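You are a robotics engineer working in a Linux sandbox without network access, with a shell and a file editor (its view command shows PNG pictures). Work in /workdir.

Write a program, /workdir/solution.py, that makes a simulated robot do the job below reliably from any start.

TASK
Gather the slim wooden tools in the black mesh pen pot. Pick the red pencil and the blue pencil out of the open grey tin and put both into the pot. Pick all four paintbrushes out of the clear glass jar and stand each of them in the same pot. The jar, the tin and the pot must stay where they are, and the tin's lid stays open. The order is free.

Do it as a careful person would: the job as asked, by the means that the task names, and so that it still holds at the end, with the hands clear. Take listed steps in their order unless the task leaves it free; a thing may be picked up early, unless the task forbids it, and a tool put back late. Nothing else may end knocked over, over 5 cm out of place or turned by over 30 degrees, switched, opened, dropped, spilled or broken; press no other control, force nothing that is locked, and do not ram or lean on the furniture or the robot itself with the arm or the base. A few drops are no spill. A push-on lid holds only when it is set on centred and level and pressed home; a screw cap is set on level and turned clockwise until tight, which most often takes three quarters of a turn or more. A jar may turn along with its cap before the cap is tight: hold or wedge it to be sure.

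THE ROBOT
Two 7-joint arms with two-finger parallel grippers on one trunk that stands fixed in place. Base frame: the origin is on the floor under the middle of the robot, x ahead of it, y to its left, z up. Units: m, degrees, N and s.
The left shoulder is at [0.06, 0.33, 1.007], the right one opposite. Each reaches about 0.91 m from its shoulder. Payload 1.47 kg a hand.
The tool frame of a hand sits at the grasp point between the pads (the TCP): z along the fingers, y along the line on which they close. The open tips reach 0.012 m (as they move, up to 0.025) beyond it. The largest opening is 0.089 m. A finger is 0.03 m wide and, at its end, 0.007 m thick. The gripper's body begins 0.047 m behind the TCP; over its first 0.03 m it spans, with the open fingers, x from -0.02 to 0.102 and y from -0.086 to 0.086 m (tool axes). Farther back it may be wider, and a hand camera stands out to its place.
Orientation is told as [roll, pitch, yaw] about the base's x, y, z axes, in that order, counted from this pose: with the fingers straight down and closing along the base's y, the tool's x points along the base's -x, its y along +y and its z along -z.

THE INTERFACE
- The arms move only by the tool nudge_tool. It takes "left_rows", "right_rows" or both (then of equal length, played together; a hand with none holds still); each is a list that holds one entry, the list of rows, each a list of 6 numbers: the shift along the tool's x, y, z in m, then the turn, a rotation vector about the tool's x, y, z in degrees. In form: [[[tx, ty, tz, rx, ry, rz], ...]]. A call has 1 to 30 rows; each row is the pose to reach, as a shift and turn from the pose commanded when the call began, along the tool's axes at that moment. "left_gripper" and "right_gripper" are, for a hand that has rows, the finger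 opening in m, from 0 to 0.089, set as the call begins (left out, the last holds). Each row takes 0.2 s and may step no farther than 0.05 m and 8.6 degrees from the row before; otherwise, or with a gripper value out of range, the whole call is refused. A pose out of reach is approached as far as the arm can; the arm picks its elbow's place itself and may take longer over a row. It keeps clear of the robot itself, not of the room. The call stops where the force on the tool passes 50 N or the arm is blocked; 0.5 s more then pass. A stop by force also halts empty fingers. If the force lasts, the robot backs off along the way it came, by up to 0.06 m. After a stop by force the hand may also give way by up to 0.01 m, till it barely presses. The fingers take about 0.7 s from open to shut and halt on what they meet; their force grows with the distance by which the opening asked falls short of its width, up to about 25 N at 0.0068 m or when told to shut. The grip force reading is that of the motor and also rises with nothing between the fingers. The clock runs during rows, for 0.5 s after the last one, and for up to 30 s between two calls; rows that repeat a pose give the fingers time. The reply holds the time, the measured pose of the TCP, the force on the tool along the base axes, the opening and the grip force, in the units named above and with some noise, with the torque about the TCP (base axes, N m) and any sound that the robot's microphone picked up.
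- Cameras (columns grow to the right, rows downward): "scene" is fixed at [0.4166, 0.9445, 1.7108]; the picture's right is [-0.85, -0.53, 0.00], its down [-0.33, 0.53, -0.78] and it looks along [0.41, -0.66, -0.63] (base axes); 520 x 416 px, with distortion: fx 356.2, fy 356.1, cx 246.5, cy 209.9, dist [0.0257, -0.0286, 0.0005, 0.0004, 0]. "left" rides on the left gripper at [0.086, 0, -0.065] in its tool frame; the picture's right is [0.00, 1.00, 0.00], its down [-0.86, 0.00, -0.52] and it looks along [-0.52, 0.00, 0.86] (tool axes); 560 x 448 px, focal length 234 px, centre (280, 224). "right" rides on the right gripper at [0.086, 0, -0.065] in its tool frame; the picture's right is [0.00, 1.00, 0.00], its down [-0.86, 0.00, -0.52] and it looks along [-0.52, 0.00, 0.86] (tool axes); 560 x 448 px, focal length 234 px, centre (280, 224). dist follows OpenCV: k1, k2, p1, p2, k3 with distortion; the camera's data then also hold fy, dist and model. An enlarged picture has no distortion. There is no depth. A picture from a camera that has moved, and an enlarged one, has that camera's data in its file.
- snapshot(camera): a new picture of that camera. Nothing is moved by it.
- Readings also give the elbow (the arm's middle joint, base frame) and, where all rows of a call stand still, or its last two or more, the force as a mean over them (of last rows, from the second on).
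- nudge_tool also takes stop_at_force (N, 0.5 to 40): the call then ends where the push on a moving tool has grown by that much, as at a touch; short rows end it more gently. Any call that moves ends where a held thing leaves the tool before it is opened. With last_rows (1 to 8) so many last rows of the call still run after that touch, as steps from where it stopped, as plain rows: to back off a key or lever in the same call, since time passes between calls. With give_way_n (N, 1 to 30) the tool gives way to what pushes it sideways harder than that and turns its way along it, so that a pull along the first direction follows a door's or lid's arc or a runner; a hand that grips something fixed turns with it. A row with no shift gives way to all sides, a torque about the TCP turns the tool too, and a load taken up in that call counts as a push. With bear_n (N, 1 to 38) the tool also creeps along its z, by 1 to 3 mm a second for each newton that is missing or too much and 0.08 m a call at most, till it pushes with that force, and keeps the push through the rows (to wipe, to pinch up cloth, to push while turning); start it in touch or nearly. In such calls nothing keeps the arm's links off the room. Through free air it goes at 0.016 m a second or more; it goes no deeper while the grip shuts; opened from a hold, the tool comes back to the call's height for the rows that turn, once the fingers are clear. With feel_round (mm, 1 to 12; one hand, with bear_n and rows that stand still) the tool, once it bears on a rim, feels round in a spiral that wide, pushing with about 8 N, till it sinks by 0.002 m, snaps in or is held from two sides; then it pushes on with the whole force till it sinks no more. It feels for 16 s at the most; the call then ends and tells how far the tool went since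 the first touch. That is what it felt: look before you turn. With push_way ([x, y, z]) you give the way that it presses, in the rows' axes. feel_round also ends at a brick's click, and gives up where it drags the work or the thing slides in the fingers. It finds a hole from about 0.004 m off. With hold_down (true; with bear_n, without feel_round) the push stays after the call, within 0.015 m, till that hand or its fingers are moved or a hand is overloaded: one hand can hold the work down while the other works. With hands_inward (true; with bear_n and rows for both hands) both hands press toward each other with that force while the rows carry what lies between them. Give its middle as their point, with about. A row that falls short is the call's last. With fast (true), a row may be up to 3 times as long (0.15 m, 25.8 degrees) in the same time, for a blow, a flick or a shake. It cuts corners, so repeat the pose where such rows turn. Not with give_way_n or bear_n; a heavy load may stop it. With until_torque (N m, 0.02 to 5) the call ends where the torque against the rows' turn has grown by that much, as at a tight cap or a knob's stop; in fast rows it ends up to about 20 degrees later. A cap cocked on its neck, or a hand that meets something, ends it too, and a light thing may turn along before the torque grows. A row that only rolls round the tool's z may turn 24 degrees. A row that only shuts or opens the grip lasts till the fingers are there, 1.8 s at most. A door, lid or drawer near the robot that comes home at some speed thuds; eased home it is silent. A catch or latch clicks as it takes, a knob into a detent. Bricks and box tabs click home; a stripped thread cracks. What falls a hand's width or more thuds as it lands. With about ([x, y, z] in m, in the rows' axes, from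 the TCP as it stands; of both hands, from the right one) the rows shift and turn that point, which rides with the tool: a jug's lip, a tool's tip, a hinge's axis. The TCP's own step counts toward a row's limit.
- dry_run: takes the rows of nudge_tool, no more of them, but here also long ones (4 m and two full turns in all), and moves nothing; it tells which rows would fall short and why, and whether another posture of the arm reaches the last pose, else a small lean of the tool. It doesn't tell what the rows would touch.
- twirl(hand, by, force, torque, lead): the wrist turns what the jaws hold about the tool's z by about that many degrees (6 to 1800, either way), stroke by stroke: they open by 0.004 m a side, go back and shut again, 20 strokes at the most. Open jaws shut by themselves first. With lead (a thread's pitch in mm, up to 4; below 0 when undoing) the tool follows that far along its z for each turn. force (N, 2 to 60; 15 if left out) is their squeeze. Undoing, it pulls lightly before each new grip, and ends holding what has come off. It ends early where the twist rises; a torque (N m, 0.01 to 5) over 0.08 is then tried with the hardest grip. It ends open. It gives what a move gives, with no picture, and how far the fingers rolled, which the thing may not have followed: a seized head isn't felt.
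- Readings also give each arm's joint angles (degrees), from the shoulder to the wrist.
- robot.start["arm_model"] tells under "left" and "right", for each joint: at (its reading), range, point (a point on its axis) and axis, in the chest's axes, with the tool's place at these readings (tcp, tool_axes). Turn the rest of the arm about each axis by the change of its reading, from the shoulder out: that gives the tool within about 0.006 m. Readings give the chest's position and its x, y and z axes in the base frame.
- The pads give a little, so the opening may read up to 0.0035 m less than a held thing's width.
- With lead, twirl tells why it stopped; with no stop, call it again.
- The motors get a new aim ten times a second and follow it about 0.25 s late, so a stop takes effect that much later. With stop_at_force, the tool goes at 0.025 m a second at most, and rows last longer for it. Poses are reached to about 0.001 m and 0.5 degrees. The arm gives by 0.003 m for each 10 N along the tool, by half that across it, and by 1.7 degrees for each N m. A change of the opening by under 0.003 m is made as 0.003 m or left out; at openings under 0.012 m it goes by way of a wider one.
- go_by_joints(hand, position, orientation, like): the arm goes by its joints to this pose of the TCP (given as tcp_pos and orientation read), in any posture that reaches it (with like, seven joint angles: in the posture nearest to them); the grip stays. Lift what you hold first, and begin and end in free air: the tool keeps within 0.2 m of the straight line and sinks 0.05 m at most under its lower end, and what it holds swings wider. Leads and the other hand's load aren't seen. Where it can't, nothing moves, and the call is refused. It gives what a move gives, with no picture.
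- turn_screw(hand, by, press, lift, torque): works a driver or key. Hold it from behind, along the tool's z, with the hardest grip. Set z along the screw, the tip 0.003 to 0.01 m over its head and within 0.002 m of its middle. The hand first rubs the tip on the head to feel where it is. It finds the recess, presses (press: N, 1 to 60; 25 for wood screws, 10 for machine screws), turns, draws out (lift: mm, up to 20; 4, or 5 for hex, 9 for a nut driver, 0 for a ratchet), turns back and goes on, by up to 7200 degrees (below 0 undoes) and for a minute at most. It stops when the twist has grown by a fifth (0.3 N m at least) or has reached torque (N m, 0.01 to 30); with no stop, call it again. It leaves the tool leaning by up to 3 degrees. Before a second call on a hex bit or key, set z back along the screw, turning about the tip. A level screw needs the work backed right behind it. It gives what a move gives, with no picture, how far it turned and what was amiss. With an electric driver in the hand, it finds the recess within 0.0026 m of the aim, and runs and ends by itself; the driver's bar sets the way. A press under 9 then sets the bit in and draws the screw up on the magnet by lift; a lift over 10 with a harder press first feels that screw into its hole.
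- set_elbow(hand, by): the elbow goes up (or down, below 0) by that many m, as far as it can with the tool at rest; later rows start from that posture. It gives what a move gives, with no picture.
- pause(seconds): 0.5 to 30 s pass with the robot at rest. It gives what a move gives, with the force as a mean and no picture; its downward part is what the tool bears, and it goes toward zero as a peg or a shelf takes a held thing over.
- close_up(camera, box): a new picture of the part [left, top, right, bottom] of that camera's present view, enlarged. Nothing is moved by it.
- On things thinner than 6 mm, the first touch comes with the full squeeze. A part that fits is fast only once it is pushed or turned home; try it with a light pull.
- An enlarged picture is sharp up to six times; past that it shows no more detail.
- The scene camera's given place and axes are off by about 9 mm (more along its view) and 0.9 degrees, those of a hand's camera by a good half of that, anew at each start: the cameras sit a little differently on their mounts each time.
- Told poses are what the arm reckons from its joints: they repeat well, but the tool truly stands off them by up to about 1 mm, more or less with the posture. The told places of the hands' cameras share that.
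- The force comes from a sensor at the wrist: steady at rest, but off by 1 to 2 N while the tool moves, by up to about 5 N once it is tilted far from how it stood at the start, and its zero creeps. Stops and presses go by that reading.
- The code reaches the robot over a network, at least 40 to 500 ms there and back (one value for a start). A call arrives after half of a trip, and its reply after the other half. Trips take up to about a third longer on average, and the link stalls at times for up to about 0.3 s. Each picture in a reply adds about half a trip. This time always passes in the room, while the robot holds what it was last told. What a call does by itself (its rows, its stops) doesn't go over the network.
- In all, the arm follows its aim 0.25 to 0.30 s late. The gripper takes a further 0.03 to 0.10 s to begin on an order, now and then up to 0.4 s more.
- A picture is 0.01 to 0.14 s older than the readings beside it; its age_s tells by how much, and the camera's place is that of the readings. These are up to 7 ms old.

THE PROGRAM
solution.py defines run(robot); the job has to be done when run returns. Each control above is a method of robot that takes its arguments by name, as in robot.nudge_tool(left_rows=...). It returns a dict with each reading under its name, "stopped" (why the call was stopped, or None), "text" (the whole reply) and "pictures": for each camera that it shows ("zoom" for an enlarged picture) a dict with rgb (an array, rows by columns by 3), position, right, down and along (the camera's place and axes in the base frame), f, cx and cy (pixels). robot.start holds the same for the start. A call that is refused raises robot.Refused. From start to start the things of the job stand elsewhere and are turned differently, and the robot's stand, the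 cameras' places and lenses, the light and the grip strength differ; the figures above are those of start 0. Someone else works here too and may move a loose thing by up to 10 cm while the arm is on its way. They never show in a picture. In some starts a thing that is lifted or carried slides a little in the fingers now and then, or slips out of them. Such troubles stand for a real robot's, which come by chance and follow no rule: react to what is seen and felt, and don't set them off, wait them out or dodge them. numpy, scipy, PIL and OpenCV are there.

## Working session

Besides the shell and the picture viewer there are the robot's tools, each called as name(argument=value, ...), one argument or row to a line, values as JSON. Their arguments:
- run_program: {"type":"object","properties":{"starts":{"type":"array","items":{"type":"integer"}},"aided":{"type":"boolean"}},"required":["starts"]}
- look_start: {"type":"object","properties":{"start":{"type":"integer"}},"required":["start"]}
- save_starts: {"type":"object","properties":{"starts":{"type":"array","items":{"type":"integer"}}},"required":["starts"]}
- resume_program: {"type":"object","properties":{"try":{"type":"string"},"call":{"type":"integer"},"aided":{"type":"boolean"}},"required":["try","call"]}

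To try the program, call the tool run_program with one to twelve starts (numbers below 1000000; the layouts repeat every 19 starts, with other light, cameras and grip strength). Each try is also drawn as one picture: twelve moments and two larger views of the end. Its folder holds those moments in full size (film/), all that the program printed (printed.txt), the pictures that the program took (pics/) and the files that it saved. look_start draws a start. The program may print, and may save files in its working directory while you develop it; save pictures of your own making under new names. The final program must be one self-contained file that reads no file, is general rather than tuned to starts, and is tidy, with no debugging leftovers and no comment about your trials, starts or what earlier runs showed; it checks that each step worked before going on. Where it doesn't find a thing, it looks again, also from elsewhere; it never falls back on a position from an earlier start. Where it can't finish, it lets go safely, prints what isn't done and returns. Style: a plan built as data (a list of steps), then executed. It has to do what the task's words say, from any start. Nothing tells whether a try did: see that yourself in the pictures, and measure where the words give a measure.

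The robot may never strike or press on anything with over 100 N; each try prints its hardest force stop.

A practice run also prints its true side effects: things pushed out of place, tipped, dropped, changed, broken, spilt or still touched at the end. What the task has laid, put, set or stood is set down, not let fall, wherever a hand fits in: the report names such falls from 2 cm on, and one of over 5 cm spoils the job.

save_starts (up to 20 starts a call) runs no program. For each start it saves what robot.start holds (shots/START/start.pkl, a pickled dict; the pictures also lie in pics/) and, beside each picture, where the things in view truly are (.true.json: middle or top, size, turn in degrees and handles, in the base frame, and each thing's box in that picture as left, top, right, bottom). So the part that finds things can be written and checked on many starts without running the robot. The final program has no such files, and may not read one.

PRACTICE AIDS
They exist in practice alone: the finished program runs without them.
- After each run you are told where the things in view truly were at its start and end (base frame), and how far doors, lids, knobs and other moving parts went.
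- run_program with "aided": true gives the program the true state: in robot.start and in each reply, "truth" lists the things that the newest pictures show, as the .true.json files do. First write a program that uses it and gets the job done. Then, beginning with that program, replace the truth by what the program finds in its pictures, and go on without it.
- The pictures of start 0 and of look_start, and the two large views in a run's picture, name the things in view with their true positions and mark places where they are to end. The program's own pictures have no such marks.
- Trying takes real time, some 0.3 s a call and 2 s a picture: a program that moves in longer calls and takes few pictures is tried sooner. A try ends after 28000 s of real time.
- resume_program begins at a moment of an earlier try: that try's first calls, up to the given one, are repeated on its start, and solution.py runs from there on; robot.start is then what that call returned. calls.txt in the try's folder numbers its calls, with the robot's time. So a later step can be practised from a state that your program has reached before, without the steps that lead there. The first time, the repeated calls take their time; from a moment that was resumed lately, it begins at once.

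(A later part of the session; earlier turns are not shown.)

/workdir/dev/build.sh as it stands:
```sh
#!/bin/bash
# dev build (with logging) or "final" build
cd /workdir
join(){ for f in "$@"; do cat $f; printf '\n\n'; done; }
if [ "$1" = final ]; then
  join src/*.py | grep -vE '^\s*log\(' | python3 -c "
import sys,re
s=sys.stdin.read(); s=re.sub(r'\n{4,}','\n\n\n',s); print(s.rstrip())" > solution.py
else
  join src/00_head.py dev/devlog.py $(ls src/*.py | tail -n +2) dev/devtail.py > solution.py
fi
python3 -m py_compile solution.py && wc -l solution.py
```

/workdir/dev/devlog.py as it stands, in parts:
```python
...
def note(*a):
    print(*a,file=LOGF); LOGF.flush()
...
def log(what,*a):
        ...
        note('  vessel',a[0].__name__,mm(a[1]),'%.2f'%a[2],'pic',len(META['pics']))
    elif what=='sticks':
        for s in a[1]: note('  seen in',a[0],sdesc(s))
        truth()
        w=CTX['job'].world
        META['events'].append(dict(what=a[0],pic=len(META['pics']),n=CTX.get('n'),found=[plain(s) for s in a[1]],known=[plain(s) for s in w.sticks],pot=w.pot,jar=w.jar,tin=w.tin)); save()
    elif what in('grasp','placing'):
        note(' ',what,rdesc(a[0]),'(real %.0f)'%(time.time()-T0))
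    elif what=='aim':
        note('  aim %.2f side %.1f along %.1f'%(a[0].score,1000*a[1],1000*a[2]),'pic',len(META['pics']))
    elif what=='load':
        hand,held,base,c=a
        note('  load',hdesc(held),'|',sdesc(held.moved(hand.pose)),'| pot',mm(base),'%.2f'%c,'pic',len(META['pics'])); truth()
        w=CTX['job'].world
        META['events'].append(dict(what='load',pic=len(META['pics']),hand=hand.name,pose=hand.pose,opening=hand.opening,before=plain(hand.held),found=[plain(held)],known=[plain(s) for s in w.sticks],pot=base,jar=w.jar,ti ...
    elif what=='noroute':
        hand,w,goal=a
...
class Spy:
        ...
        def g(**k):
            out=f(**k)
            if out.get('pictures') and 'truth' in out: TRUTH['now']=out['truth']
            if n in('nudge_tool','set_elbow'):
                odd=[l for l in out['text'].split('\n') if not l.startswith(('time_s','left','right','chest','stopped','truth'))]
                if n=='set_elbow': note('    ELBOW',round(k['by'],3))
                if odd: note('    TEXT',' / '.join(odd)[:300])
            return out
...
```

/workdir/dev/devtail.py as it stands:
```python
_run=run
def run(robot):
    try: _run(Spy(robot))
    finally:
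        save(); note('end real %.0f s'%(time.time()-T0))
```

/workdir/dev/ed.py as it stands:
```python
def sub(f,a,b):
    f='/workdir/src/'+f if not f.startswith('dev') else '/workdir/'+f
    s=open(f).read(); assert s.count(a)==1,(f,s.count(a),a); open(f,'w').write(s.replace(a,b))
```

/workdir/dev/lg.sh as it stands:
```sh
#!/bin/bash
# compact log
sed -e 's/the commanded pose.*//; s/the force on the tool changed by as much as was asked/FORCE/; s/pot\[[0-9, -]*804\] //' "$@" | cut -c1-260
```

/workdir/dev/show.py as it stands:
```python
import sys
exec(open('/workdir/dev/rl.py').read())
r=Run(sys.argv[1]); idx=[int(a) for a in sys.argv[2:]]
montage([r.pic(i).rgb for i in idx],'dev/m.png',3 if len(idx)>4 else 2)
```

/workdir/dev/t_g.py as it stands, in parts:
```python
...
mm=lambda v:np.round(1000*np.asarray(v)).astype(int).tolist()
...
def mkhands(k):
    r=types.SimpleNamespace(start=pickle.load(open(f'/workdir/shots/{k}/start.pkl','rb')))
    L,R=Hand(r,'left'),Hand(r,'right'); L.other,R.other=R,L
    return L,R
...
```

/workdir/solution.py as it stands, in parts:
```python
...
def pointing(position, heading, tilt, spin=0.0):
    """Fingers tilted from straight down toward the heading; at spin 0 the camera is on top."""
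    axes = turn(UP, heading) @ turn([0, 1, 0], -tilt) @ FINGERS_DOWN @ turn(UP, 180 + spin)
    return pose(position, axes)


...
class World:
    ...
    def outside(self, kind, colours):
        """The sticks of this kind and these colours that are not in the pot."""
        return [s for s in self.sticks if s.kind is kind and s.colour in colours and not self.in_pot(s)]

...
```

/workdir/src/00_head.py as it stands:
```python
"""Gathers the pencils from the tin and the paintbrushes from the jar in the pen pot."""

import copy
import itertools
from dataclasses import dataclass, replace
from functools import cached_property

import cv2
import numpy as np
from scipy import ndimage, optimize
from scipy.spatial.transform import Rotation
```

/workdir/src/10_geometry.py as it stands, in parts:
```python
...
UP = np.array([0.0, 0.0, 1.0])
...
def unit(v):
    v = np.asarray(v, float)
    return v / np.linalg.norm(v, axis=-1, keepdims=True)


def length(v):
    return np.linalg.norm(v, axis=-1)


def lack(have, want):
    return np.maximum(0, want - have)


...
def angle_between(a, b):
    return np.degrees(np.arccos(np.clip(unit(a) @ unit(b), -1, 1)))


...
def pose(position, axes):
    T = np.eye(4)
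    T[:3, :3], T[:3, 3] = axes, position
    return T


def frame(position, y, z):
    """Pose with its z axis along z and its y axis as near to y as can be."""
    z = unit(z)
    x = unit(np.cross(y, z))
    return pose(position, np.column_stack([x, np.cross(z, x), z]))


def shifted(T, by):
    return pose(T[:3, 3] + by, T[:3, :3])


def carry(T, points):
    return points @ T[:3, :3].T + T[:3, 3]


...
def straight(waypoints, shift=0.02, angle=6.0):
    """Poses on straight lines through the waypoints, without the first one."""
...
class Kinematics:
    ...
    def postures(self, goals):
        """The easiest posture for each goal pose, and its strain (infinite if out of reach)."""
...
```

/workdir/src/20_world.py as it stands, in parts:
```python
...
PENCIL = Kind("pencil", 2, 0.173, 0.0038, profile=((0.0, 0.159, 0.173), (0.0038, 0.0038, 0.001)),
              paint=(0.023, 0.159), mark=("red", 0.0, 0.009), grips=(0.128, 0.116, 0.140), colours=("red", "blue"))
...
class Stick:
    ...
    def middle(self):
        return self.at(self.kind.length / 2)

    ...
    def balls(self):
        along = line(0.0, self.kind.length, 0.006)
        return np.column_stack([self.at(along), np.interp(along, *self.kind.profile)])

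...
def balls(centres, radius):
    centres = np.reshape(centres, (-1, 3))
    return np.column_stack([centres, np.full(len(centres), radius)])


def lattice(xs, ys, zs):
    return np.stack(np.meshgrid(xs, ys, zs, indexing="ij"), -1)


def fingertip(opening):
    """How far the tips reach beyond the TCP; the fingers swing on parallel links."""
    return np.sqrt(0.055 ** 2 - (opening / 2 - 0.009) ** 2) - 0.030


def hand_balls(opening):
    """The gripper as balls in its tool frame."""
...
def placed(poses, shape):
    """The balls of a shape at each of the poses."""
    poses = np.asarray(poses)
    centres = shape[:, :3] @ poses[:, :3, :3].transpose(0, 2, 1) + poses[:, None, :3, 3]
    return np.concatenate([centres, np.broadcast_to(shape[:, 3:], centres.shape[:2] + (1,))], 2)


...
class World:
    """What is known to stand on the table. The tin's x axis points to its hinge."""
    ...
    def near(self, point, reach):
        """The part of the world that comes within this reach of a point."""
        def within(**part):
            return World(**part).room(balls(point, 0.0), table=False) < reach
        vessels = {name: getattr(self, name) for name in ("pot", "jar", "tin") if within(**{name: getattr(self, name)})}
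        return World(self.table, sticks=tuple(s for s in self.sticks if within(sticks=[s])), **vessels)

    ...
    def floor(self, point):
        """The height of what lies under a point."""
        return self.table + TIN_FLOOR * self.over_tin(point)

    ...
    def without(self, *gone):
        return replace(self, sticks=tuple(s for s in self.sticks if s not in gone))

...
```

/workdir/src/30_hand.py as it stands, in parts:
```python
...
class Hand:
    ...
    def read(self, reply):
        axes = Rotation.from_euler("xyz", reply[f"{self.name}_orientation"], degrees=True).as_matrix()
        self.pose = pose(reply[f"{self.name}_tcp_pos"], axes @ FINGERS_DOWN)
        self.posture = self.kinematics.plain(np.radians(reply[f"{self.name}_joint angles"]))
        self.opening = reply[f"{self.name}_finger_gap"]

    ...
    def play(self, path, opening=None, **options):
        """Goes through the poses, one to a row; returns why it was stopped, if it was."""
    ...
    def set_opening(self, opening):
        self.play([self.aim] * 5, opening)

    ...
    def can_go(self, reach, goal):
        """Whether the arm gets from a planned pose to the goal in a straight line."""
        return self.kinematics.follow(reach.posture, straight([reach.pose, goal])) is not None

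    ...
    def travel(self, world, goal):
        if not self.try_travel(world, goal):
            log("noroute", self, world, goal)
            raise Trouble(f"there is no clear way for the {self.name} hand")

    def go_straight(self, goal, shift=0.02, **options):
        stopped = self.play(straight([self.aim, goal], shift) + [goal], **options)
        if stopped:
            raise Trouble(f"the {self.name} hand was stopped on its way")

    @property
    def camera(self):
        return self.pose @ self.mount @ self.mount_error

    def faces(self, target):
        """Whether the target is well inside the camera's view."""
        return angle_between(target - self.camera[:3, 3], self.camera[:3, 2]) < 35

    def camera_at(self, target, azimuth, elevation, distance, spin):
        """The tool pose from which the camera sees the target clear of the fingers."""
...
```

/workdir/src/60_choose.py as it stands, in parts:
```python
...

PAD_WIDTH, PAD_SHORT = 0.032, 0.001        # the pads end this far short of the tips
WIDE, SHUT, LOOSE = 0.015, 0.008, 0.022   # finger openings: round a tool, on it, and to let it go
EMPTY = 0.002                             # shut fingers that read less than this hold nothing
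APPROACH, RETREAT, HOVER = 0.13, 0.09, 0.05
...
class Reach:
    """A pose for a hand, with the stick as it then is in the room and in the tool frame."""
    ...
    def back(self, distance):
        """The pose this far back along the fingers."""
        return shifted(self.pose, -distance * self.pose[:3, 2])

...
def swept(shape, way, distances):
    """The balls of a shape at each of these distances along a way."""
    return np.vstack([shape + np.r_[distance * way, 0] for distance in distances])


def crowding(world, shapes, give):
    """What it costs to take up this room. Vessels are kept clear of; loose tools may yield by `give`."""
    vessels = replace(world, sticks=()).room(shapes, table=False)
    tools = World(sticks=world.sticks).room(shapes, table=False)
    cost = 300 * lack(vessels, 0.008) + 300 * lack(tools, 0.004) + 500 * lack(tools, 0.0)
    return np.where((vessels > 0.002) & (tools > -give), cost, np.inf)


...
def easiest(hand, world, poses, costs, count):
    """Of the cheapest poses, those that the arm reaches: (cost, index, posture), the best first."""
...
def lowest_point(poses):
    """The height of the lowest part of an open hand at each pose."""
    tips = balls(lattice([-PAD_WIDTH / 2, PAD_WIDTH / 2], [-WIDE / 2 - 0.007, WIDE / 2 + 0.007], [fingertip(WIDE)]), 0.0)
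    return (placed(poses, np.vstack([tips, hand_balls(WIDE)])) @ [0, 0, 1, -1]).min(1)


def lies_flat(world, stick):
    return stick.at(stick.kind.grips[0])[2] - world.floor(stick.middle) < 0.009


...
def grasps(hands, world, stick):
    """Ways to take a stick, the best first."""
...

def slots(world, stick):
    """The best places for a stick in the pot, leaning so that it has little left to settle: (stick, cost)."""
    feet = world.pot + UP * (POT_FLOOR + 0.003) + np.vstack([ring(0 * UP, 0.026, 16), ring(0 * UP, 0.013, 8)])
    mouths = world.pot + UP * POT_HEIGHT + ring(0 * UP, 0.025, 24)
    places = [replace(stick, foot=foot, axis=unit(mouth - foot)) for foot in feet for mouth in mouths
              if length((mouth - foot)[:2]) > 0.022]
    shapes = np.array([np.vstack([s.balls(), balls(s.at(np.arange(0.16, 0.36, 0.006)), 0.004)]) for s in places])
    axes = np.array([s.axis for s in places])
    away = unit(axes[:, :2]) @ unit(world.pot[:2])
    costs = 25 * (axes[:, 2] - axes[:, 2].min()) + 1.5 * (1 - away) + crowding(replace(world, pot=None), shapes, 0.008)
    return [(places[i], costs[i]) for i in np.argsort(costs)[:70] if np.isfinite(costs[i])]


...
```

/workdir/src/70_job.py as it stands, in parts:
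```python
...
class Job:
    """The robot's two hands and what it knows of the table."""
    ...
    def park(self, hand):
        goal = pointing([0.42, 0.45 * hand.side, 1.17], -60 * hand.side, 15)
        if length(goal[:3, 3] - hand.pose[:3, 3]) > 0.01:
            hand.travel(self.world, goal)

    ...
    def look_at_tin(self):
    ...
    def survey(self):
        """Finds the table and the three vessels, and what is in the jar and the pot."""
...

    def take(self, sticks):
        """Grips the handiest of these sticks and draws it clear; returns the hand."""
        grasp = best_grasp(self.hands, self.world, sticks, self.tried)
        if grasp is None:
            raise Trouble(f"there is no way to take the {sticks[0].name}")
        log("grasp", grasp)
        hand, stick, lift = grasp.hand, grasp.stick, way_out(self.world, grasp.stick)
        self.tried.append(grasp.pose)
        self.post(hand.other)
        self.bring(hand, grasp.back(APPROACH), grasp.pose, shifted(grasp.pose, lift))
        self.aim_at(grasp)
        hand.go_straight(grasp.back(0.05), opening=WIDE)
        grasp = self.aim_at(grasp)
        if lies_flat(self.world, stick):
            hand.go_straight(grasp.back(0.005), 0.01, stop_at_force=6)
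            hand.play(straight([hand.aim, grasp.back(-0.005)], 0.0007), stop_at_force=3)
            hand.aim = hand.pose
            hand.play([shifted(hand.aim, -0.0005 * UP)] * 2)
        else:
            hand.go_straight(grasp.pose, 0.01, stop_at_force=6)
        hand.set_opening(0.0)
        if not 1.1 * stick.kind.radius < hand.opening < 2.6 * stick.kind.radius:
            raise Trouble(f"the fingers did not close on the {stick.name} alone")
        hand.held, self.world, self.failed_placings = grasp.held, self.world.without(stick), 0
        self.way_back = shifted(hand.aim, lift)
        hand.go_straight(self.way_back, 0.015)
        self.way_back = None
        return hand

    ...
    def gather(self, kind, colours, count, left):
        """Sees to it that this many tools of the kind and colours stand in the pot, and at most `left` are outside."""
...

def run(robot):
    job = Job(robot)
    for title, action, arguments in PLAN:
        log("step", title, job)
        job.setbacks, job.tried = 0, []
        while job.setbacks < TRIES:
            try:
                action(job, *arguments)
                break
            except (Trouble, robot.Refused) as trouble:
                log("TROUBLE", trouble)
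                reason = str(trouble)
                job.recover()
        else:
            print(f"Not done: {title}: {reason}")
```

```bash
cd /workdir && sed -n 283,380p runs/014_start22/log.txt | grep -vE '^    play|ELBOW' | dev/lg.sh | cut -c1-190 | grep -v 'seen in pot'; python3 dev/show.py runs/014_start37 46 50
```

```text
  TROUBLE the right hand was stopped on its way
  vessel pot_score [646, 79, 800] 0.45 pic 106
      truth brush[676, 89, 897]90 brush[678, 81, 899]88 brush[663, 106, 900]56 brush[616, -55, 805]36 pencil[661, 87, 876]55 pencil[657, 94, 876]55 pot[647, 79, 849]0 jar[675, -210, 875]0 ti
  vessel jar_score [675, -210, 800] 0.65 pic 110
      truth brush[676, 89, 897]90 brush[678, 81, 899]88 brush[663, 106, 900]56 brush[616, -55, 805]36 pencil[661, 87, 876]55 pencil[657, 94, 876]55 jar[675, -210, 875]0 tin[672, 270, 829]0 p
  seen in around red pencil 0.97 foot[664, -107, 778] mid[635, -67, 849] lean 35 to 126
      truth brush[676, 89, 897]90 brush[678, 81, 899]88 brush[663, 106, 900]56 brush[616, -55, 805]36 pencil[661, 87, 876]55 pencil[657, 94, 876]55 pot[647, 79, 849]0 jar[675, -210, 875]0 ti
      truth brush[676, 89, 897]90 brush[678, 81, 899]88 brush[663, 106, 900]56 brush[616, -55, 805]36 pencil[661, 87, 876]55 pencil[657, 94, 876]55 jar[675, -210, 875]0 pot[647, 79, 849]0 ti
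  seen in around red pencil 0.95 foot[692, -130, 802] mid[631, -69, 805] lean 88 to 135
      truth brush[676, 89, 897]90 brush[678, 81, 899]88 brush[663, 106, 900]56 brush[616, -55, 805]36 pencil[661, 87, 876]55 pencil[657, 94, 876]55 pot[647, 79, 849]0 jar[675, -210, 875]0 ti
  seen in around red brush 1.22 foot[696, -133, 802] mid[616, -54, 804] lean 89 to 136
      truth brush[676, 89, 897]90 brush[678, 81, 899]88 brush[663, 106, 900]56 brush[616, -55, 805]36 pencil[661, 87, 876]55 pencil[657, 94, 876]55 jar[675, -210, 875]0 pot[647, 79, 849]0 ti
  grasp right c=3.5 at [576, -16, 826] head 136 down 89 q=[32, 35, -1, 92, 3, 53, 73] | grip 168.0 slant 0.0 way -1 depth 4.4 | red brush 1.22 foot[696, -133, 802] mid[616, -54, 804] lean 89
  aim 1.13 side -0.5 along 0.0 pic 126
  aim 1.10 side -0.5 along 0.0 pic 127
  placing right c=5.1 at [648, 95, 974] head 75 down 11 q=[10, 34, 19, 95, 101, 45, 56] | grip 168.0 slant 0.0 way -1 depth 4.4 | red brush 1.22 foot[622, 89, 807] mid[643, 106, 916] lean 14
  load grip 169.0 slant -0.4 way -1 depth 5.6 | red brush 1.24 foot[649, 108, 950] mid[671, 126, 1059] lean 14 to 41 | pot [647, 78, 800] 0.61 pic 129
      truth brush[676, 89, 897]90 brush[678, 81, 899]88 brush[663, 106, 900]56 brush[671, 127, 1060]74 pencil[661, 87, 876]55 pencil[657, 94, 876]55 pot[647, 79, 849]0 tin[672, 270, 829]0 ja
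  load grip 169.0 slant -0.4 way -1 depth 5.4 | red brush 1.24 foot[642, 104, 913] mid[664, 122, 1022] lean 14 to 39 | pot [646, 78, 800] 0.61 pic 131
      truth brush[676, 89, 897]90 brush[678, 81, 899]88 brush[663, 106, 900]56 brush[664, 122, 1023]74 pencil[661, 87, 876]55 pencil[657, 94, 876]55 pot[647, 79, 849]0 tin[672, 270, 829]0 ja
  load grip 169.0 slant -0.4 way -1 depth 5.4 | red brush 1.07 foot[622, 88, 807] mid[643, 105, 916] lean 14 to 39 | pot [646, 77, 800] 0.29 pic 133
      truth brush[676, 89, 897]90 brush[678, 81, 899]88 brush[663, 106, 900]56 brush[643, 105, 918]74 pencil[661, 87, 876]55 pencil[657, 94, 876]55 pot[647, 79, 849]0 tin[672, 270, 829]0 jar
  vessel pot_score [647, 79, 800] 0.47 pic 137
```

View /workdir/dev/m.png

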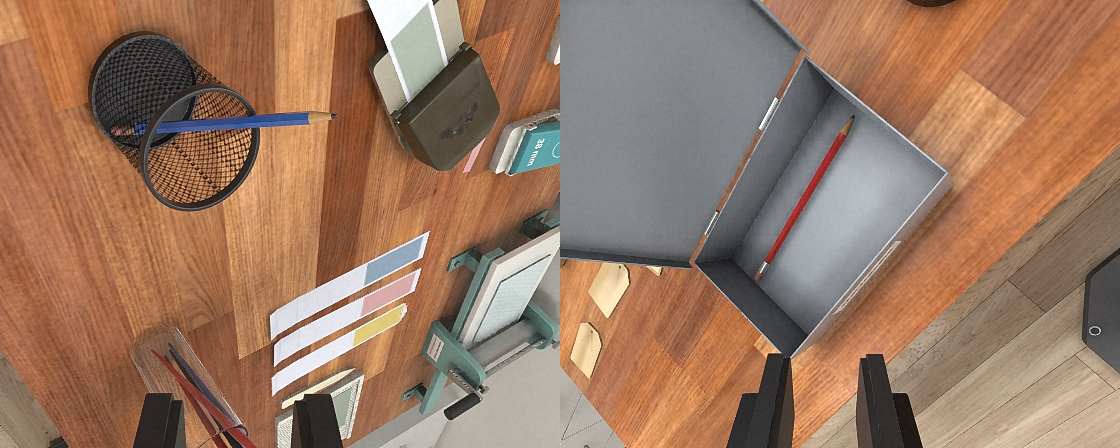

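```bash
cd /workdir && python3 - <<'E'
exec(open('dev/ed.py').read())
sub('60_choose.py','''def slots(world, stick):''','''def into_the_open(world, stick):
    """The sideways shift that takes a lying stick to where the hand has more room for it."""
    def gain(way):
        shifts = np.outer(np.arange(0.0, 0.065, 0.002), way)
        spots = balls(stick.middle + shifts, 0.0)[:, None]
        vessels, tools = replace(world, sticks=()), World(sticks=world.without(stick).sticks)
        room = np.minimum(np.minimum(vessels.room(spots, table=False), 3 * tools.room(spots, table=False)), 0.06)
        return shifts[np.cumprod(np.diff(room) > 0.0005).sum()]
    side = unit(np.cross(stick.axis, UP))
    return max(gain(side), gain(-side), key=length)


def rakings(hands, world, stick):
    """Ways to set the shut fingertips down behind a lying stick, or else on it, and draw it into the open."""
    around, shift = world.without(stick), into_the_open(world, stick)
    if not lies_flat(world, stick) or length(shift) < 0.008:
        return []
    way, spot = unit(shift), np.r_[stick.middle[:2], world.floor(stick.middle)]
    poses, costs = [], []
    for tilt, behind, flip in itertools.product(range(10, 46, 3), np.arange(-0.012, 0.0101, 0.001), (1, -1)):
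        T = frame(spot - behind * way, flip * way, -UP - way * np.tan(np.radians(tilt)))
        poses.append(shifted(T, -T[:3, :3] @ [0, flip * FINGER_THICKNESS, fingertip(0.0)]))
        costs.append(1000 * lack(behind, 0.010) + 0.1 * tilt)
    poses, shape = np.array(poses), swept(hand_balls(0.0), -UP, (0, 0.02, 0.04))
    for moved in (0, 1):
        costs += crowding(around, placed([shifted(T, moved * shift) for T in poses], shape), 0.004)
    goal = stick.moved(pose(shift, np.eye(3)))
    return [Reach(hand, poses[i], posture, goal, None, cost)
            for hand in hands for cost, i, posture in easiest(hand, world, poses, costs, 30)]


def slots(world, stick):''')
sub('60_choose.py','''PAD_WIDTH, PAD_SHORT = 0.032, 0.001        # the pads end this far short of the tips
''','''FINGER_THICKNESS = 0.007
PAD_WIDTH, PAD_SHORT = 0.032, 0.001       # the pads end this far short of the tips
''')
sub('60_choose.py','''    tips = balls(lattice([-PAD_WIDTH / 2, PAD_WIDTH / 2], [-WIDE / 2 - 0.007, WIDE / 2 + 0.007], [fingertip(WIDE)]), 0.0)
''','''    outer = WIDE / 2 + FINGER_THICKNESS
    tips = balls(lattice([-PAD_WIDTH / 2, PAD_WIDTH / 2], [-outer, outer], [fingertip(WIDE)]), 0.0)
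''')
E
cat > dev/t_rake.py <<'E'
exec(open('/workdir/dev/rl.py').read())
exec(open('/workdir/dev/t_g.py').read().split("if __name__")[0].split('\n',1)[1])
import time
hands=mkhands(18)
tin=pose([.622,.27,.8],np.eye(3))
def pen(u,c='red'): return Stick(PENCIL,c,np.array([.622+u,.3565,.8058]),np.array([0,-1.,0]))
for us in ([0],[.014],[.02],[.027],[.035],[.042],[.05],[.0595],[-.034],[-.04],[-.05],[-.0595],[-.034,-.044],[-.034,-.05],[.03,-.034],[0,-.009]):
    sticks=tuple(pen(u) for u in us)
    w=World(.8,np.array([.671,.062,.8]),np.array([.625,-.21,.8]),tin,sticks)
    s=sticks[0]; g=grasps(hands,w,s); t0=time.time(); r=sorted(rakings(hands,w,s),key=lambda r:r.cost)
    out='%s grasp %s shift %s'%(us,g and round(g[0].cost,1),mm(into_the_open(w,s))[0])
    if r:
        r=r[0]; T=r.pose; edge=min((carry(T,np.array([0,k*.007,fingertip(0)])) for k in (1,-1)),key=lambda p:p[2])
        out+=' rake %s c=%.1f tilt %.0f edge-stick %s q %s %.1fs'%(r.hand.name,r.cost,angle_between(T[:3,2],-UP),mm(edge-s.middle),np.degrees(r.posture).round().tolist(),time.time()-t0)
    print(out)
E
python3 dev/t_rake.py
```

```text
[0] grasp 2.7 shift 0
[0.014] grasp 5.8 shift -12 rake left c=2.2 tilt 13 edge-stick [10, 0, -4] q [3.0, 25.0, 4.0, 112.0, -6.0, 30.0, -80.0] 0.4s
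[0.02] grasp 7.5 shift -18 rake left c=3.1 tilt 16 edge-stick [10, 0, -4] q [3.0, 25.0, 4.0, 114.0, -7.0, 25.0, -78.0] 0.4s
[0.027] grasp [] shift -24 rake left c=4.6 tilt 19 edge-stick [10, 0, -4] q [2.0, 25.0, 3.0, 115.0, -9.0, 21.0, -77.0] 0.4s
[0.035] grasp [] shift -32 rake left c=9.0 tilt 22 edge-stick [8, 0, -4] q [2.0, 25.0, 3.0, 117.0, -11.0, 16.0, -75.0] 0.4s
[0.042] grasp [] shift -40
[0.05] grasp [] shift -48
[0.0595] grasp [] shift -56
[-0.034] grasp 6.7 shift 32 rake left c=4.6 tilt 13 edge-stick [-9, 0, -4] q [3.0, 29.0, 3.0, 100.0, -0.0, 64.0, -84.0] 0.4s
[-0.04] grasp 10.9 shift 38 rake left c=11.9 tilt 13 edge-stick [-3, 0, -4] q [3.0, 29.0, 3.0, 100.0, -0.0, 64.0, -84.0] 0.4s
[-0.05] grasp [] shift 48
[-0.0595] grasp [] shift 56
[-0.034, -0.044] grasp 18.6 shift 32 rake left c=13.6 tilt 13 edge-stick [-4, 0, -4] q [3.0, 30.0, 3.0, 99.0, -0.0, 65.0, -84.0] 0.4s
[-0.034, -0.05] grasp 9.1 shift 32 rake left c=13.9 tilt 10 edge-stick [-3, 0, -4] q [3.0, 27.0, 3.0, 103.0, -0.0, 60.0, -83.0] 0.4s
[0.03, -0.034] grasp [] shift -28 rake left c=6.0 tilt 22 edge-stick [10, 0, -4] q [2.0, 25.0, 3.0, 118.0, -11.0, 16.0, -75.0] 0.4s
[0, -0.009] grasp [] shift 12
```

```bash
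cd /workdir && python3 - <<'E'
exec(open('dev/ed.py').read())
s=open('src/60_choose.py').read()
a=s.index('def rakings'); b=s.index('def slots')
s=s[:a]+'''def best_raking(hands, world, stick):
    """How to set shut fingertips down behind a lying stick, or else on it, and draw it into the open; or None."""
    around, shift = world.without(stick).near(stick.middle, 0.25), into_the_open(world, stick)
    if not lies_flat(world, stick) or length(shift) < 0.008:
        return None
    way, spot = unit(shift), np.r_[stick.middle[:2], world.floor(stick.middle)]
    corners = lattice([-PAD_WIDTH / 2, PAD_WIDTH / 2], [-FINGER_THICKNESS, FINGER_THICKNESS], [fingertip(0.0)]).reshape(4, 3)
    poses, costs = [], []
    for lean, aside, flip in itertools.product(np.arange(0.2, 0.9, 0.08), (0.0, -0.2, 0.2, -0.4, 0.4), (1, -1)):
        T = frame(0 * UP, flip * way, -UP - lean * way + aside * stick.axis)
        lowest = min(carry(T, corners), key=lambda corner: corner[2])
        for behind in np.arange(-0.012, 0.011, 0.002):
            poses.append(shifted(T, spot - behind * way - lowest))
            costs.append(1500 * lack(behind, 0.010) + 4 * lean + 4 * abs(aside))
    poses, shape = np.array(poses), swept(hand_balls(0.0), -UP, (0, 0.03))
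    costs = costs + crowding(around, placed(poses, shape), 0.004)
    parts = np.linspace(0.25, 1, 4)
    free = np.cumprod([around.room(placed(poses, hand_balls(0.0)) + np.r_[part * shift, 0], table=False) > 0.003
                       for part in parts], 0).sum(0)
    costs = np.where(free > 0, costs - 1.0 * free, np.inf)
    found = [Reach(hand, poses[i], posture, stick.moved(pose(parts[free[i] - 1] * shift, np.eye(3))), None, cost)
             for hand in hands for cost, i, posture in easiest(hand, world, poses, costs, 150)]
    found.sort(key=lambda reach: reach.cost)
    return next((reach for reach in found if reach.hand.can_go(reach, reach.back(APPROACH))), None)


'''+s[b:]
open('src/60_choose.py','w').write(s)
sub('dev/t_rake.py',"r=sorted(rakings(hands,w,s),key=lambda r:r.cost)","r=best_raking(hands,w,s)")
sub('dev/t_rake.py',"r=r[0]; T=r.pose; edge=min((carry(T,np.array([0,k*.007,fingertip(0)])) for k in (1,-1)),key=lambda p:p[2])","T=r.pose; edge=min((carry(T,np.array([j*.016,k*.007,fingertip(0)])) for k in (1,-1) for j in (1,-1)),key=lambda p:p[2]); out+=' to %d z%s'%(mm(r.stick.middle-s.middle)[0],T[:3,2].round(2))")
E
python3 dev/t_rake.py
```

```text
[0] grasp 2.7 shift 0
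[0.014] grasp 5.8 shift -12 to -12 z[ 0.27 -0.   -0.96] rake left c=-2.1 tilt 16 edge-stick [10, -32, -4] q [4.0, 24.0, 3.0, 115.0, -8.0, 26.0, -76.0] 0.7s
[0.02] grasp 7.5 shift -18 to -18 z[ 0.27 -0.   -0.96] rake left c=-1.3 tilt 16 edge-stick [10, -32, -4] q [4.0, 25.0, 3.0, 113.0, -8.0, 26.0, -76.0] 0.7s
[0.027] grasp [] shift -24 to -24 z[ 0.34 -0.   -0.94] rake left c=-0.2 tilt 20 edge-stick [10, -32, -4] q [4.0, 25.0, 3.0, 116.0, -11.0, 20.0, -74.0] 0.7s
[0.035] grasp [] shift -32 to -32 z[ 0.4   0.18 -0.9 ] rake left c=1.6 tilt 26 edge-stick [10, 0, -4] q [13.0, 25.0, -7.0, 115.0, -31.0, 20.0, -58.0] 0.7s
[0.042] grasp [] shift -40 to -10 z[ 0.61  0.29 -0.73] rake right c=9.3 tilt 43 edge-stick [8, 0, -4] q [50.0, 74.0, -8.0, 40.0, -20.0, 28.0, -17.0] 0.7s
[0.05] grasp [] shift -48 to -12 z[ 0.58  0.3  -0.76] rake right c=21.5 tilt 41 edge-stick [0, 0, -4] q [49.0, 76.0, -6.0, 36.0, -16.0, 31.0, -23.0] 0.7s
[0.0595] grasp [] shift -56 to -28 z[ 0.45  0.17 -0.87] rake left c=35.2 tilt 29 edge-stick [-10, 0, -4] q [15.0, 25.0, -11.0, 117.0, -36.0, 14.0, -53.0] 0.7s
[-0.034] grasp 6.7 shift 32 to 32 z[-0.27  0.   -0.96] rake left c=-0.9 tilt 16 edge-stick [-10, -32, -4] q [4.0, 31.0, 4.0, 96.0, 0.0, 68.0, -82.0] 0.7s
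[-0.04] grasp 10.9 shift 38 to 9 z[-0.4   0.   -0.92] rake left c=6.2 tilt 24 edge-stick [-8, -32, -4] q [4.0, 38.0, 4.0, 85.0, 1.0, 81.0, -82.0] 0.7s
[-0.05] grasp [] shift 48 to 12 z[-0.4   0.   -0.92] rake left c=21.2 tilt 24 edge-stick [2, -32, -4] q [4.0, 38.0, 4.0, 85.0, 1.0, 81.0, -82.0] 0.7s
[-0.0595] grasp [] shift 56 to 14 z[-0.4   0.   -0.92] rake left c=36.0 tilt 24 edge-stick [12, -32, -4] q [4.0, 38.0, 4.0, 85.0, 1.0, 81.0, -82.0] 0.7s
[-0.034, -0.044] grasp 18.6 shift 32 to 24 z[-0.27  0.   -0.96] rake left c=20.9 tilt 16 edge-stick [2, -32, -4] q [4.0, 33.0, 4.0, 93.0, -0.0, 70.0, -82.0] 0.7s
[-0.034, -0.05] grasp 9.1 shift 32 to 24 z[-0.27  0.   -0.96] rake left c=11.8 tilt 16 edge-stick [-4, -32, -4] q [4.0, 32.0, 4.0, 94.0, 0.0, 69.0, -82.0] 0.7s
[0.03, -0.034] grasp [] shift -28 to -21 z[ 0.4   0.18 -0.9 ] rake left c=1.2 tilt 26 edge-stick [10, 0, -4] q [13.0, 25.0, -7.0, 117.0, -31.0, 19.0, -58.0] 0.7s
[0, -0.009] grasp [] shift 12
```

```bash
cd /workdir && python3 - <<'E'
exec(open('dev/ed.py').read())
sub('60_choose.py','''        lowest = min(carry(T, corners), key=lambda corner: corner[2])
''','''        tips = carry(T, corners)
        lowest = tips[tips[:, 2] < tips[:, 2].min() + 0.001].mean(0)
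''')
sub('30_hand.py','''    @property
    def camera(self):''','''    def touch(self, goal):
        """Feels its way toward the goal and stays where it first meets something."""
        self.play(straight([self.aim, goal], 0.0007), stop_at_force=3)
        self.aim = self.pose

    @property
    def camera(self):''')
sub('70_job.py','''            hand.play(straight([hand.aim, grasp.back(-0.005)], 0.0007), stop_at_force=3)
            hand.aim = hand.pose
''','''            hand.touch(grasp.back(-0.005))
''')
sub('70_job.py','''    def take(self, sticks):''','''    def rake(self, stick):
        """Draws a lying stick away from what hems it in, if there is a way; tells whether there was."""
        reach = best_raking(self.hands, self.world, stick)
        if reach is None:
            return False
        log("raking", reach)
        hand, shift = reach.hand, reach.stick.middle - stick.middle
        self.park(hand.other)
        hand.travel(self.world, reach.back(APPROACH))
        hand.set_opening(0.0)
        hand.go_straight(reach.back(0.012), 0.01, stop_at_force=6)
        hand.touch(reach.back(-0.005))
        if (reach.pose[:3, 3] - stick.middle) @ unit(shift) ...
        return True

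    def take(self, sticks):''')
E
grep -n "rake" src/70_job.py
```

```text
183:    def rake(self, stick):
```

```bash
cd /workdir && python3 - <<'E'
exec(open('dev/ed.py').read())
sub('70_job.py','''        if (reach.pose[:3, 3] - stick.middle) @ unit(shift) ...
''','''        STROKE(hand, reach, shift)
        hand.go_straight(shifted(hand.aim, -APPROACH * hand.aim[:3, 2]), 0.015, stop_at_force=10)
''')
E
dev/build.sh; cat > dev/x_rake.py <<'E'
import os,re
N=int(re.findall(r'start(\d+)',os.getcwd())[-1]) if re.findall(r'start(\d+)',os.getcwd()) else None
def STROKE(hand,reach,shift):
    way=unit(shift); note('  STROKE',V,'above',mm(hand.pose[2,3]-reach.pose[2,3]),'tilt %.0f'%angle_between(hand.pose[:3,2],-UP),mm(shift))
    down=(hand.aim[:3,:3].T@-UP).tolist()
    if V==0: hand.play(straight([hand.aim,shifted(hand.aim,0.015*way-0.003*UP)],0.002),stop_at_force=10)
    elif V==1: hand.play(straight([hand.aim,shifted(hand.aim,0.015*way)],0.001),bear_n=3,push_way=down)
    elif V==2: hand.play(straight([hand.aim,shifted(hand.aim,0.015*way)],0.001),bear_n=7,push_way=down)
    else: hand.play(straight([hand.aim,shifted(hand.aim,-0.002*UP)],0.002)+straight([shifted(hand.aim,-0.002*UP),shifted(hand.aim,0.015*way-0.005*UP)],0.002),stop_at_force=15)
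    hand.aim=hand.pose
def _run(robot):
    global V
    job=Job(robot); log('step','x',job); job.survey(); job.gather(PENCIL,['blue'],1,0)
    V={.572:0,.622:1,.672:2}[min((.572,.622,.672),key=lambda x:abs(x-job.world.tin[0,3]))] if job.world.tin[1,3]<.3 else 3
    hand=job.hands[0]; tin=job.world.tin; c=tin[:3,3]; z=job.world.floor(c)+0.025+0.002
    P=lambda u,h:pointing([c[0]+u,c[1],z+h],0,0,180)
    job.park(hand.other); hand.travel(job.world,P(-0.008,0.15)); hand.set_opening(0.0)
    hand.go_straight(P(-0.008,0.006)); hand.touch(P(-0.008,-0.008)); h=hand.pose[2,3]-z+0.001
    hand.play(straight([hand.aim,P(-0.008,h),P(-0.040,h)],0.003),stop_at_force=2); hand.aim=hand.pose
    hand.play(straight([hand.aim,P(-0.03,h),P(-0.03,0.15)]))
    for i in range(4):
        job.look_at_tin()
        s=job.world.outside(PENCIL,['red'])[0]
        if not job.rake(s): break
    job.look_at_tin()
E
python3 - <<'E'
s=open('/workdir/solution.py').read()
s=s.replace("def run(robot):\n    try: _run",open('/workdir/dev/x_rake.py').read()+"def run(robot):\n    try: _run")
open('/workdir/solution.py','w').write(s)
E
python3 -m py_compile solution.py; grep -n "raking" dev/devlog.py; sed -i "s/    elif what=='aim':/    elif what=='raking': note('  raking',a[0].hand.name,'%.1f'%a[0].cost,mm(a[0].pose[:3,3]),np.degrees(a[0].posture).round().tolist())\n    elif what=='aim':/" dev/devlog.py solution.py
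```

```text
1858 solution.py
```

run_program(
  starts=[23,37,28,21],
  aided=true,
)

```text
start 23: the program crashed; ended at 209 s after 82 calls; force stops 0; side effects: none; picture: runs/015_start23/film.png
truly, at the start (base frame, m): art brush middle [0.581, -0.23, 0.926], turned -72.0 degrees; pen pot top [0.614, -0.044, 0.804], turned -52.0 degrees; display stand middle [1.203, 0.605, 0.935], turned -90.0 degrees; art brush middle [0.592, -0.224, 0.926], turned -40.0 degrees; art brush middle [0.597, -0.207, 0.926], turned 7.0 degrees; art brush middle [0.59, -0.197, 0.924], turned 4.0 degrees; pencil middle [0.572, 0.27, 0.806], turned -90.0 degrees; pencil middle [0.538, 0.27, 0.806], turned -90.0 degrees; brush jar middle [0.575, -0.21, 0.875], turned -90.0 degrees; cash tin lid middle [0.656, 0.27, 0.924], turned to 105.0 degrees (shut 0.0, open 105.0); pen pot middle [0.614, -0.044, 0.849], turned -52.0 degrees
truly, at the end (base frame, m): art brush middle [0.581, -0.23, 0.926], turned -72.0 degrees; pen pot top [0.614, -0.044, 0.804], turned -52.0 degrees; display stand middle [1.203, 0.605, 0.935], turned -90.0 degrees; art brush middle [0.592, -0.224, 0.926], turned -40.0 degrees; art brush middle [0.597, -0.207, 0.926], turned 7.0 degrees; art brush middle [0.59, -0.197, 0.924], turned 4.0 degrees; pencil middle [0.63, -0.042, 0.876], turned 15.0 degrees; pencil middle [0.538, 0.27, 0.806], turned -90.0 degrees; pen pot middle [0.614, -0.044, 0.849], turned -52.0 degrees; brush jar middle [0.575, -0.21, 0.875], turned -90.0 degrees; cash tin lid middle [0.656, 0.27, 0.924], turned to 105.0 degrees (shut 0.0, open 105.0); cash tin middle [0.572, 0.27, 0.829], turned -90.0 degrees
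truly, parts that move: cash tin lid turns from 0 (shut) to 105 (open) degrees: 105 at the start, 105 to 105 on the way, 105 at the end; tag topper punch lever turns from 0 (shut) to 11 (open) degrees: -0 at the start, -0 to -0 on the way, -0 at the end
Traceback (most recent call last):
  File "solution.py", line 1880, in run
    try: _run(Spy(robot))
         ~~~~^^^^^^^^^^^^
  File "solution.py", line 1870, in _run
    job.park(hand.other); hand.travel(job.world,P(-0.008,0.15)); hand.set_opening(0.0)
                          ~~~~~~~~~~~^^^^^^^^^^^^^^^^^^^^^^^^^^
  File "solution.py", line 606, in travel
    raise Trouble(f"there is no clear way for the {self.name} hand")
<run_path>.Trouble: there is no clear way for the left hand

start 37: the program crashed; ended at 193 s after 83 calls; force stops 0; side effects: none; picture: runs/015_start37/film.png
truly, at the start (base frame, m): art brush middle [0.631, -0.23, 0.926], turned -72.0 degrees; pen pot top [0.671, 0.062, 0.804], turned 151.0 degrees; display stand middle [1.22, 0.599, 0.935], turned 87.0 degrees; art brush middle [0.642, -0.224, 0.926], turned -40.0 degrees; art brush middle [0.647, -0.207, 0.926], turned 7.0 degrees; art brush middle [0.64, -0.197, 0.924], turned 4.0 degrees; pencil middle [0.622, 0.27, 0.806], turned -90.0 degrees; pencil middle [0.588, 0.27, 0.806], turned -90.0 degrees; cash tin lid middle [0.706, 0.27, 0.924], turned to 105.0 degrees (shut 0.0, open 105.0)
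truly, at the end (base frame, m): pen pot top [0.671, 0.062, 0.804], turned 151.0 degrees; display stand middle [1.22, 0.599, 0.935], turned 87.0 degrees; pencil middle [0.688, 0.062, 0.876], turned 24.0 degrees; pencil middle [0.588, 0.27, 0.806], turned -90.0 degrees; cash tin lid middle [0.706, 0.27, 0.924], turned to 105.0 degrees (shut 0.0, open 105.0); pen pot middle [0.671, 0.062, 0.849], turned 151.0 degrees; cash tin middle [0.622, 0.27, 0.829], turned -90.0 degrees; brush jar middle [0.625, -0.21, 0.875], turned -90.0 degrees
truly, parts that move: cash tin lid turns from 0 (shut) to 105 (open) degrees: 105 at the start, 105 to 105 on the way, 105 at the end; tag topper punch lever turns from 0 (shut) to 11 (open) degrees: -0 at the start, -0 to -0 on the way, -0 at the end
Traceback (most recent call last):
  File "solution.py", line 1880, in run
    try: _run(Spy(robot))
         ~~~~^^^^^^^^^^^^
  File "solution.py", line 1870, in _run
    job.park(hand.other); hand.travel(job.world,P(-0.008,0.15)); hand.set_opening(0.0)
                          ~~~~~~~~~~~^^^^^^^^^^^^^^^^^^^^^^^^^^
  File "solution.py", line 606, in travel
    raise Trouble(f"there is no clear way for the {self.name} hand")
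<run_path>.Trouble: there is no clear way for the left hand

start 28: the program crashed; ended at 183 s after 83 calls; force stops 0; side effects: none; picture: runs/015_start28/film.png
truly, at the start (base frame, m): art brush middle [0.681, -0.23, 0.926], turned -72.0 degrees; pen pot top [0.575, -0.178, 0.804], turned -170.0 degrees; display stand middle [1.334, 0.611, 0.935], turned -94.0 degrees; art brush middle [0.692, -0.224, 0.926], turned -40.0 degrees; art brush middle [0.697, -0.207, 0.926], turned 7.0 degrees; art brush middle [0.69, -0.197, 0.924], turned 4.0 degrees; pencil middle [0.672, 0.27, 0.806], turned -90.0 degrees; pencil middle [0.638, 0.27, 0.806], turned -90.0 degrees; pen pot middle [0.575, -0.178, 0.849], turned -170.0 degrees
truly, at the end (base frame, m): art brush middle [0.681, -0.23, 0.926], turned -72.0 degrees; pen pot top [0.575, -0.178, 0.804], turned -170.0 degrees; display stand middle [1.334, 0.611, 0.935], turned -94.0 degrees; art brush middle [0.692, -0.224, 0.926], turned -40.0 degrees; art brush middle [0.697, -0.207, 0.926], turned 7.0 degrees; art brush middle [0.69, -0.197, 0.924], turned 4.0 degrees; pencil middle [0.591, -0.173, 0.876], turned 2.0 degrees; pencil middle [0.638, 0.27, 0.806], turned -90.0 degrees; pen pot middle [0.575, -0.178, 0.849], turned -170.0 degrees; brush jar middle [0.675, -0.21, 0.875], turned -90.0 degrees
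truly, parts that move: cash tin lid turns from 0 (shut) to 105 (open) degrees: 105 at the start, 105 to 105 on the way, 105 at the end; tag topper punch lever turns from 0 (shut) to 11 (open) degrees: -0 at the start, -0 to -0 on the way, -0 at the end
Traceback (most recent call last):
  File "solution.py", line 1880, in run
    try: _run(Spy(robot))
         ~~~~^^^^^^^^^^^^
  File "solution.py", line 1870, in _run
    job.park(hand.other); hand.travel(job.world,P(-0.008,0.15)); hand.set_opening(0.0)
                          ~~~~~~~~~~~^^^^^^^^^^^^^^^^^^^^^^^^^^
  File "solution.py", line 606, in travel
    raise Trouble(f"there is no clear way for the {self.name} hand")
<run_path>.Trouble: there is no clear way for the left hand

start 21: the program crashed; ended at 197 s after 80 calls; force stops 0; side effects: none; picture: runs/015_start21/film.png
truly, at the start (base frame, m): art brush middle [0.631, -0.18, 0.926], turned -72.0 degrees; pen pot top [0.664, 0.021, 0.804], turned 79.0 degrees; display stand middle [1.241, 0.7, 0.935], turned 88.0 degrees; art brush middle [0.642, -0.174, 0.926], turned -40.0 degrees; art brush middle [0.647, -0.157, 0.926], turned 7.0 degrees; art brush middle [0.64, -0.146, 0.924], turned 4.0 degrees; pencil middle [0.622, 0.32, 0.806], turned -90.0 degrees; pencil middle [0.588, 0.32, 0.806], turned -90.0 degrees; brush jar middle [0.625, -0.16, 0.875], turned -90.0 degrees
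truly, at the end (base frame, m): art brush middle [0.631, -0.18, 0.926], turned -72.0 degrees; pen pot top [0.664, 0.021, 0.804], turned 79.0 degrees; display stand middle [1.241, 0.7, 0.935], turned 88.0 degrees; art brush middle [0.642, -0.174, 0.926], turned -40.0 degrees; art brush middle [0.647, -0.157, 0.926], turned 7.0 degrees; art brush middle [0.64, -0.146, 0.924], turned 4.0 degrees; pencil middle [0.679, 0.027, 0.875], turned 19.0 degrees; pencil middle [0.588, 0.32, 0.806], turned -90.0 degrees; pen pot middle [0.664, 0.021, 0.849], turned 79.0 degrees; brush jar middle [0.625, -0.16, 0.875], turned -90.0 degrees; cash tin lid middle [0.706, 0.32, 0.924], turned to 105.0 degrees (shut 0.0, open 105.0); cash tin middle [0.622, 0.32, 0.829], turned -90.0 degrees
truly, parts that move: cash tin lid turns from 0 (shut) to 105 (open) degrees: 105 at the start, 105 to 105 on the way, 105 at the end; tag topper punch lever turns from 0 (shut) to 11 (open) degrees: -0 at the start, -0 to -0 on the way, -0 at the end
Traceback (most recent call last):
  File "solution.py", line 1880, in run
    try: _run(Spy(robot))
         ~~~~^^^^^^^^^^^^
  File "solution.py", line 1870, in _run
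    job.park(hand.other); hand.travel(job.world,P(-0.008,0.15)); hand.set_opening(0.0)
                          ~~~~~~~~~~~^^^^^^^^^^^^^^^^^^^^^^^^^^
  File "solution.py", line 606, in travel
    raise Trouble(f"there is no clear way for the {self.name} hand")
<run_path>.Trouble: there is no clear way for the left hand
```

```bash
cd /workdir && python3 - <<'E'
exec(open('/workdir/dev/rl.py').read())
exec(open('/workdir/dev/t_g.py').read().split("if __name__")[0].split('\n',1)[1])
h=mkhands(18)[0]
for spin in (150,-150,140,-140):
    q,s=h.kinematics.postures([pointing([.614,.27,.977],0,0,spin),pointing([.58,.27,.827],0,0,spin)]); print(spin,np.degrees(q).round().tolist(),s)
E
```

```text
150 [[4.0, 16.0, 3.0, 94.0, -1.0, 69.0, -143.0], [1.0, 21.0, 6.0, 115.0, -3.0, 45.0, -141.0]] [1.6346 1.6586]
-150 [[13.0, 17.0, -8.0, 94.0, 2.0, 69.0, 155.0], [17.0, 21.0, -11.0, 115.0, 5.0, 45.0, 153.0]] [2.0861 2.0105]
140 [[4.0, 16.0, 3.0, 94.0, -1.0, 69.0, -133.0], [1.0, 21.0, 5.0, 115.0, -3.0, 45.0, -132.0]] [1.424  1.4508]
-140 [[13.0, 17.0, -8.0, 94.0, 2.0, 69.0, 145.0], [16.0, 21.0, -10.0, 115.0, 5.0, 45.0, 143.0]] [1.6668 1.696 ]
```

```bash
cd /workdir && python3 - <<'E'
s=open('dev/x_rake.py').read()
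a=s.index("    V={.572"); 
s=s[:a]+'''    hand=job.hands[0]
    for V in (0,1,2,3):
      try:
        job.look_at_tin(); s=job.world.outside(PENCIL,['red'])[0]
        tin=job.world.tin; c=tin[:3,3]; z=job.world.floor(c)+0.025+0.002; u0=s.middle[0]-c[0]+0.024
        P=lambda u,h:pointing([c[0]+u,c[1],z+h],0,0,150)
        job.park(hand.other); hand.travel(job.world,P(-0.02,0.22)); hand.set_opening(0.0)
        hand.go_straight(P(u0,0.006),stop_at_force=5); hand.touch(P(u0,-0.008)); h=hand.pose[2,3]-z+0.001
        hand.play(straight([hand.aim,P(u0,h),P(-0.039,h)],0.003),stop_at_force=2); hand.aim=hand.pose
        hand.play(straight([hand.aim,P(-0.03,h),P(-0.03,0.15)]))
        for i in range(2):
            job.look_at_tin()
            s=job.world.outside(PENCIL,['red'])[0]
            if s.middle[0]-c[0]>-0.042 or not job.rake(s): break
      except Trouble as t: note('TROUBLE',t); hand.play(straight([hand.aim,shifted(hand.aim,0.1*UP)]))
    job.look_at_tin()
'''
open('dev/x_rake.py','w').write(s)
E
cat > dev/xbuild.sh <<'E'
#!/bin/bash
cd /workdir; dev/build.sh; python3 - "$1" <<'P'
import sys
s=open('/workdir/solution.py').read()
s=s.replace("def run(robot):\n    try: _run",open(sys.argv[1]).read()+"def run(robot):\n    try: _run")
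open('/workdir/solution.py','w').write(s)
P
python3 -m py_compile solution.py
E
chmod +x dev/xbuild.sh; dev/xbuild.sh dev/x_rake.py
```

```text
1859 solution.py
```

run_program(
  starts=[21],
  aided=true,
)

```text
start 21: the program ran to its end; ended at 440 s after 161 calls; force stops 0; side effects: none; picture: runs/016_start21/film.png
truly, at the start (base frame, m): art brush middle [0.631, -0.18, 0.926], turned -72.0 degrees; pen pot top [0.664, 0.021, 0.804], turned 79.0 degrees; display stand middle [1.241, 0.7, 0.935], turned 88.0 degrees; art brush middle [0.642, -0.174, 0.926], turned -40.0 degrees; art brush middle [0.647, -0.157, 0.926], turned 7.0 degrees; art brush middle [0.64, -0.146, 0.924], turned 4.0 degrees; pencil middle [0.622, 0.32, 0.806], turned -90.0 degrees; pencil middle [0.588, 0.32, 0.806], turned -90.0 degrees; brush jar middle [0.625, -0.16, 0.875], turned -90.0 degrees
truly, at the end (base frame, m): art brush middle [0.631, -0.18, 0.926], turned -72.0 degrees; pen pot top [0.664, 0.021, 0.804], turned 79.0 degrees; display stand middle [1.241, 0.7, 0.935], turned 88.0 degrees; art brush middle [0.642, -0.174, 0.926], turned -40.0 degrees; art brush middle [0.647, -0.157, 0.926], turned 7.0 degrees; art brush middle [0.64, -0.146, 0.924], turned 4.0 degrees; pencil middle [0.679, 0.028, 0.875], turned 21.0 degrees; pencil middle [0.562, 0.32, 0.806], turned -91.0 degrees; cash tin lid middle [0.707, 0.32, 0.924], turned to 105.0 degrees (shut 0.0, open 105.0); cash tin middle [0.623, 0.32, 0.829], turned -90.0 degrees; brush jar middle [0.625, -0.16, 0.875], turned -90.0 degrees; pen pot middle [0.664, 0.021, 0.849], turned 79.0 degrees; smeared price tag middle [0.787, 0.465, 0.802], turned -81.0 degrees; holder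 strip middle [0.901, 0.125, 0.809], its own corners [[0.809, 0.226, 0.802], [0.949, 0.0, 0.813], [0.992, 0.026, 0.813], [0.852, 0.253, 0.802]], 100% lying open
truly, parts that move: cash tin lid turns from 0 (shut) to 105 (open) degrees: 105 at the start, 105 to 105 on the way, 105 at the end; tag topper punch lever turns from 0 (shut) to 11 (open) degrees: -0 at the start, -0 to -0 on the way, -0 at the end
```

```bash
cd /workdir && grep -E 'STROKE|TROUBLE|truth' -A0 runs/016_start21/log.txt | grep -v '^--' | sed -E 's/brush\[[^]]*\][0-9]* //g; s/(pot|jar)\[[^]]*\][0-9]* ?//g' | tail -n +7; grep -A1 STROKE runs/016_start21/log.txt | grep play | dev/lg.sh | cut -c1-150
```

```text
      truth pencil[679, 28, 875]54 pencil[588, 320, 806]0 tin[622, 320, 829]0
      truth pencil[679, 28, 875]54 pencil[588, 320, 806]0 tin[622, 320, 829]0 
      truth pencil[679, 28, 875]54 pencil[561, 320, 806]18 tin[622, 320, 829]0 
      truth pencil[679, 28, 875]54 pencil[561, 320, 806]18 tin[622, 320, 829]0 
      truth pencil[679, 28, 875]54 pencil[561, 320, 806]18 tin[622, 320, 829]0 
      truth pencil[679, 28, 875]54 pencil[561, 320, 806]18 tin[622, 320, 829]0 
      truth pencil[679, 28, 875]54 pencil[561, 320, 806]18 tin[622, 320, 829]0 
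      truth pencil[679, 28, 875]54 pencil[561, 320, 806]18 tin[622, 320, 829]0 
      truth pencil[679, 28, 875]54 pencil[562, 320, 806]18 tin[623, 320, 829]0 
      truth pencil[679, 28, 875]54 pencil[562, 320, 806]18 tin[623, 320, 829]0 
```

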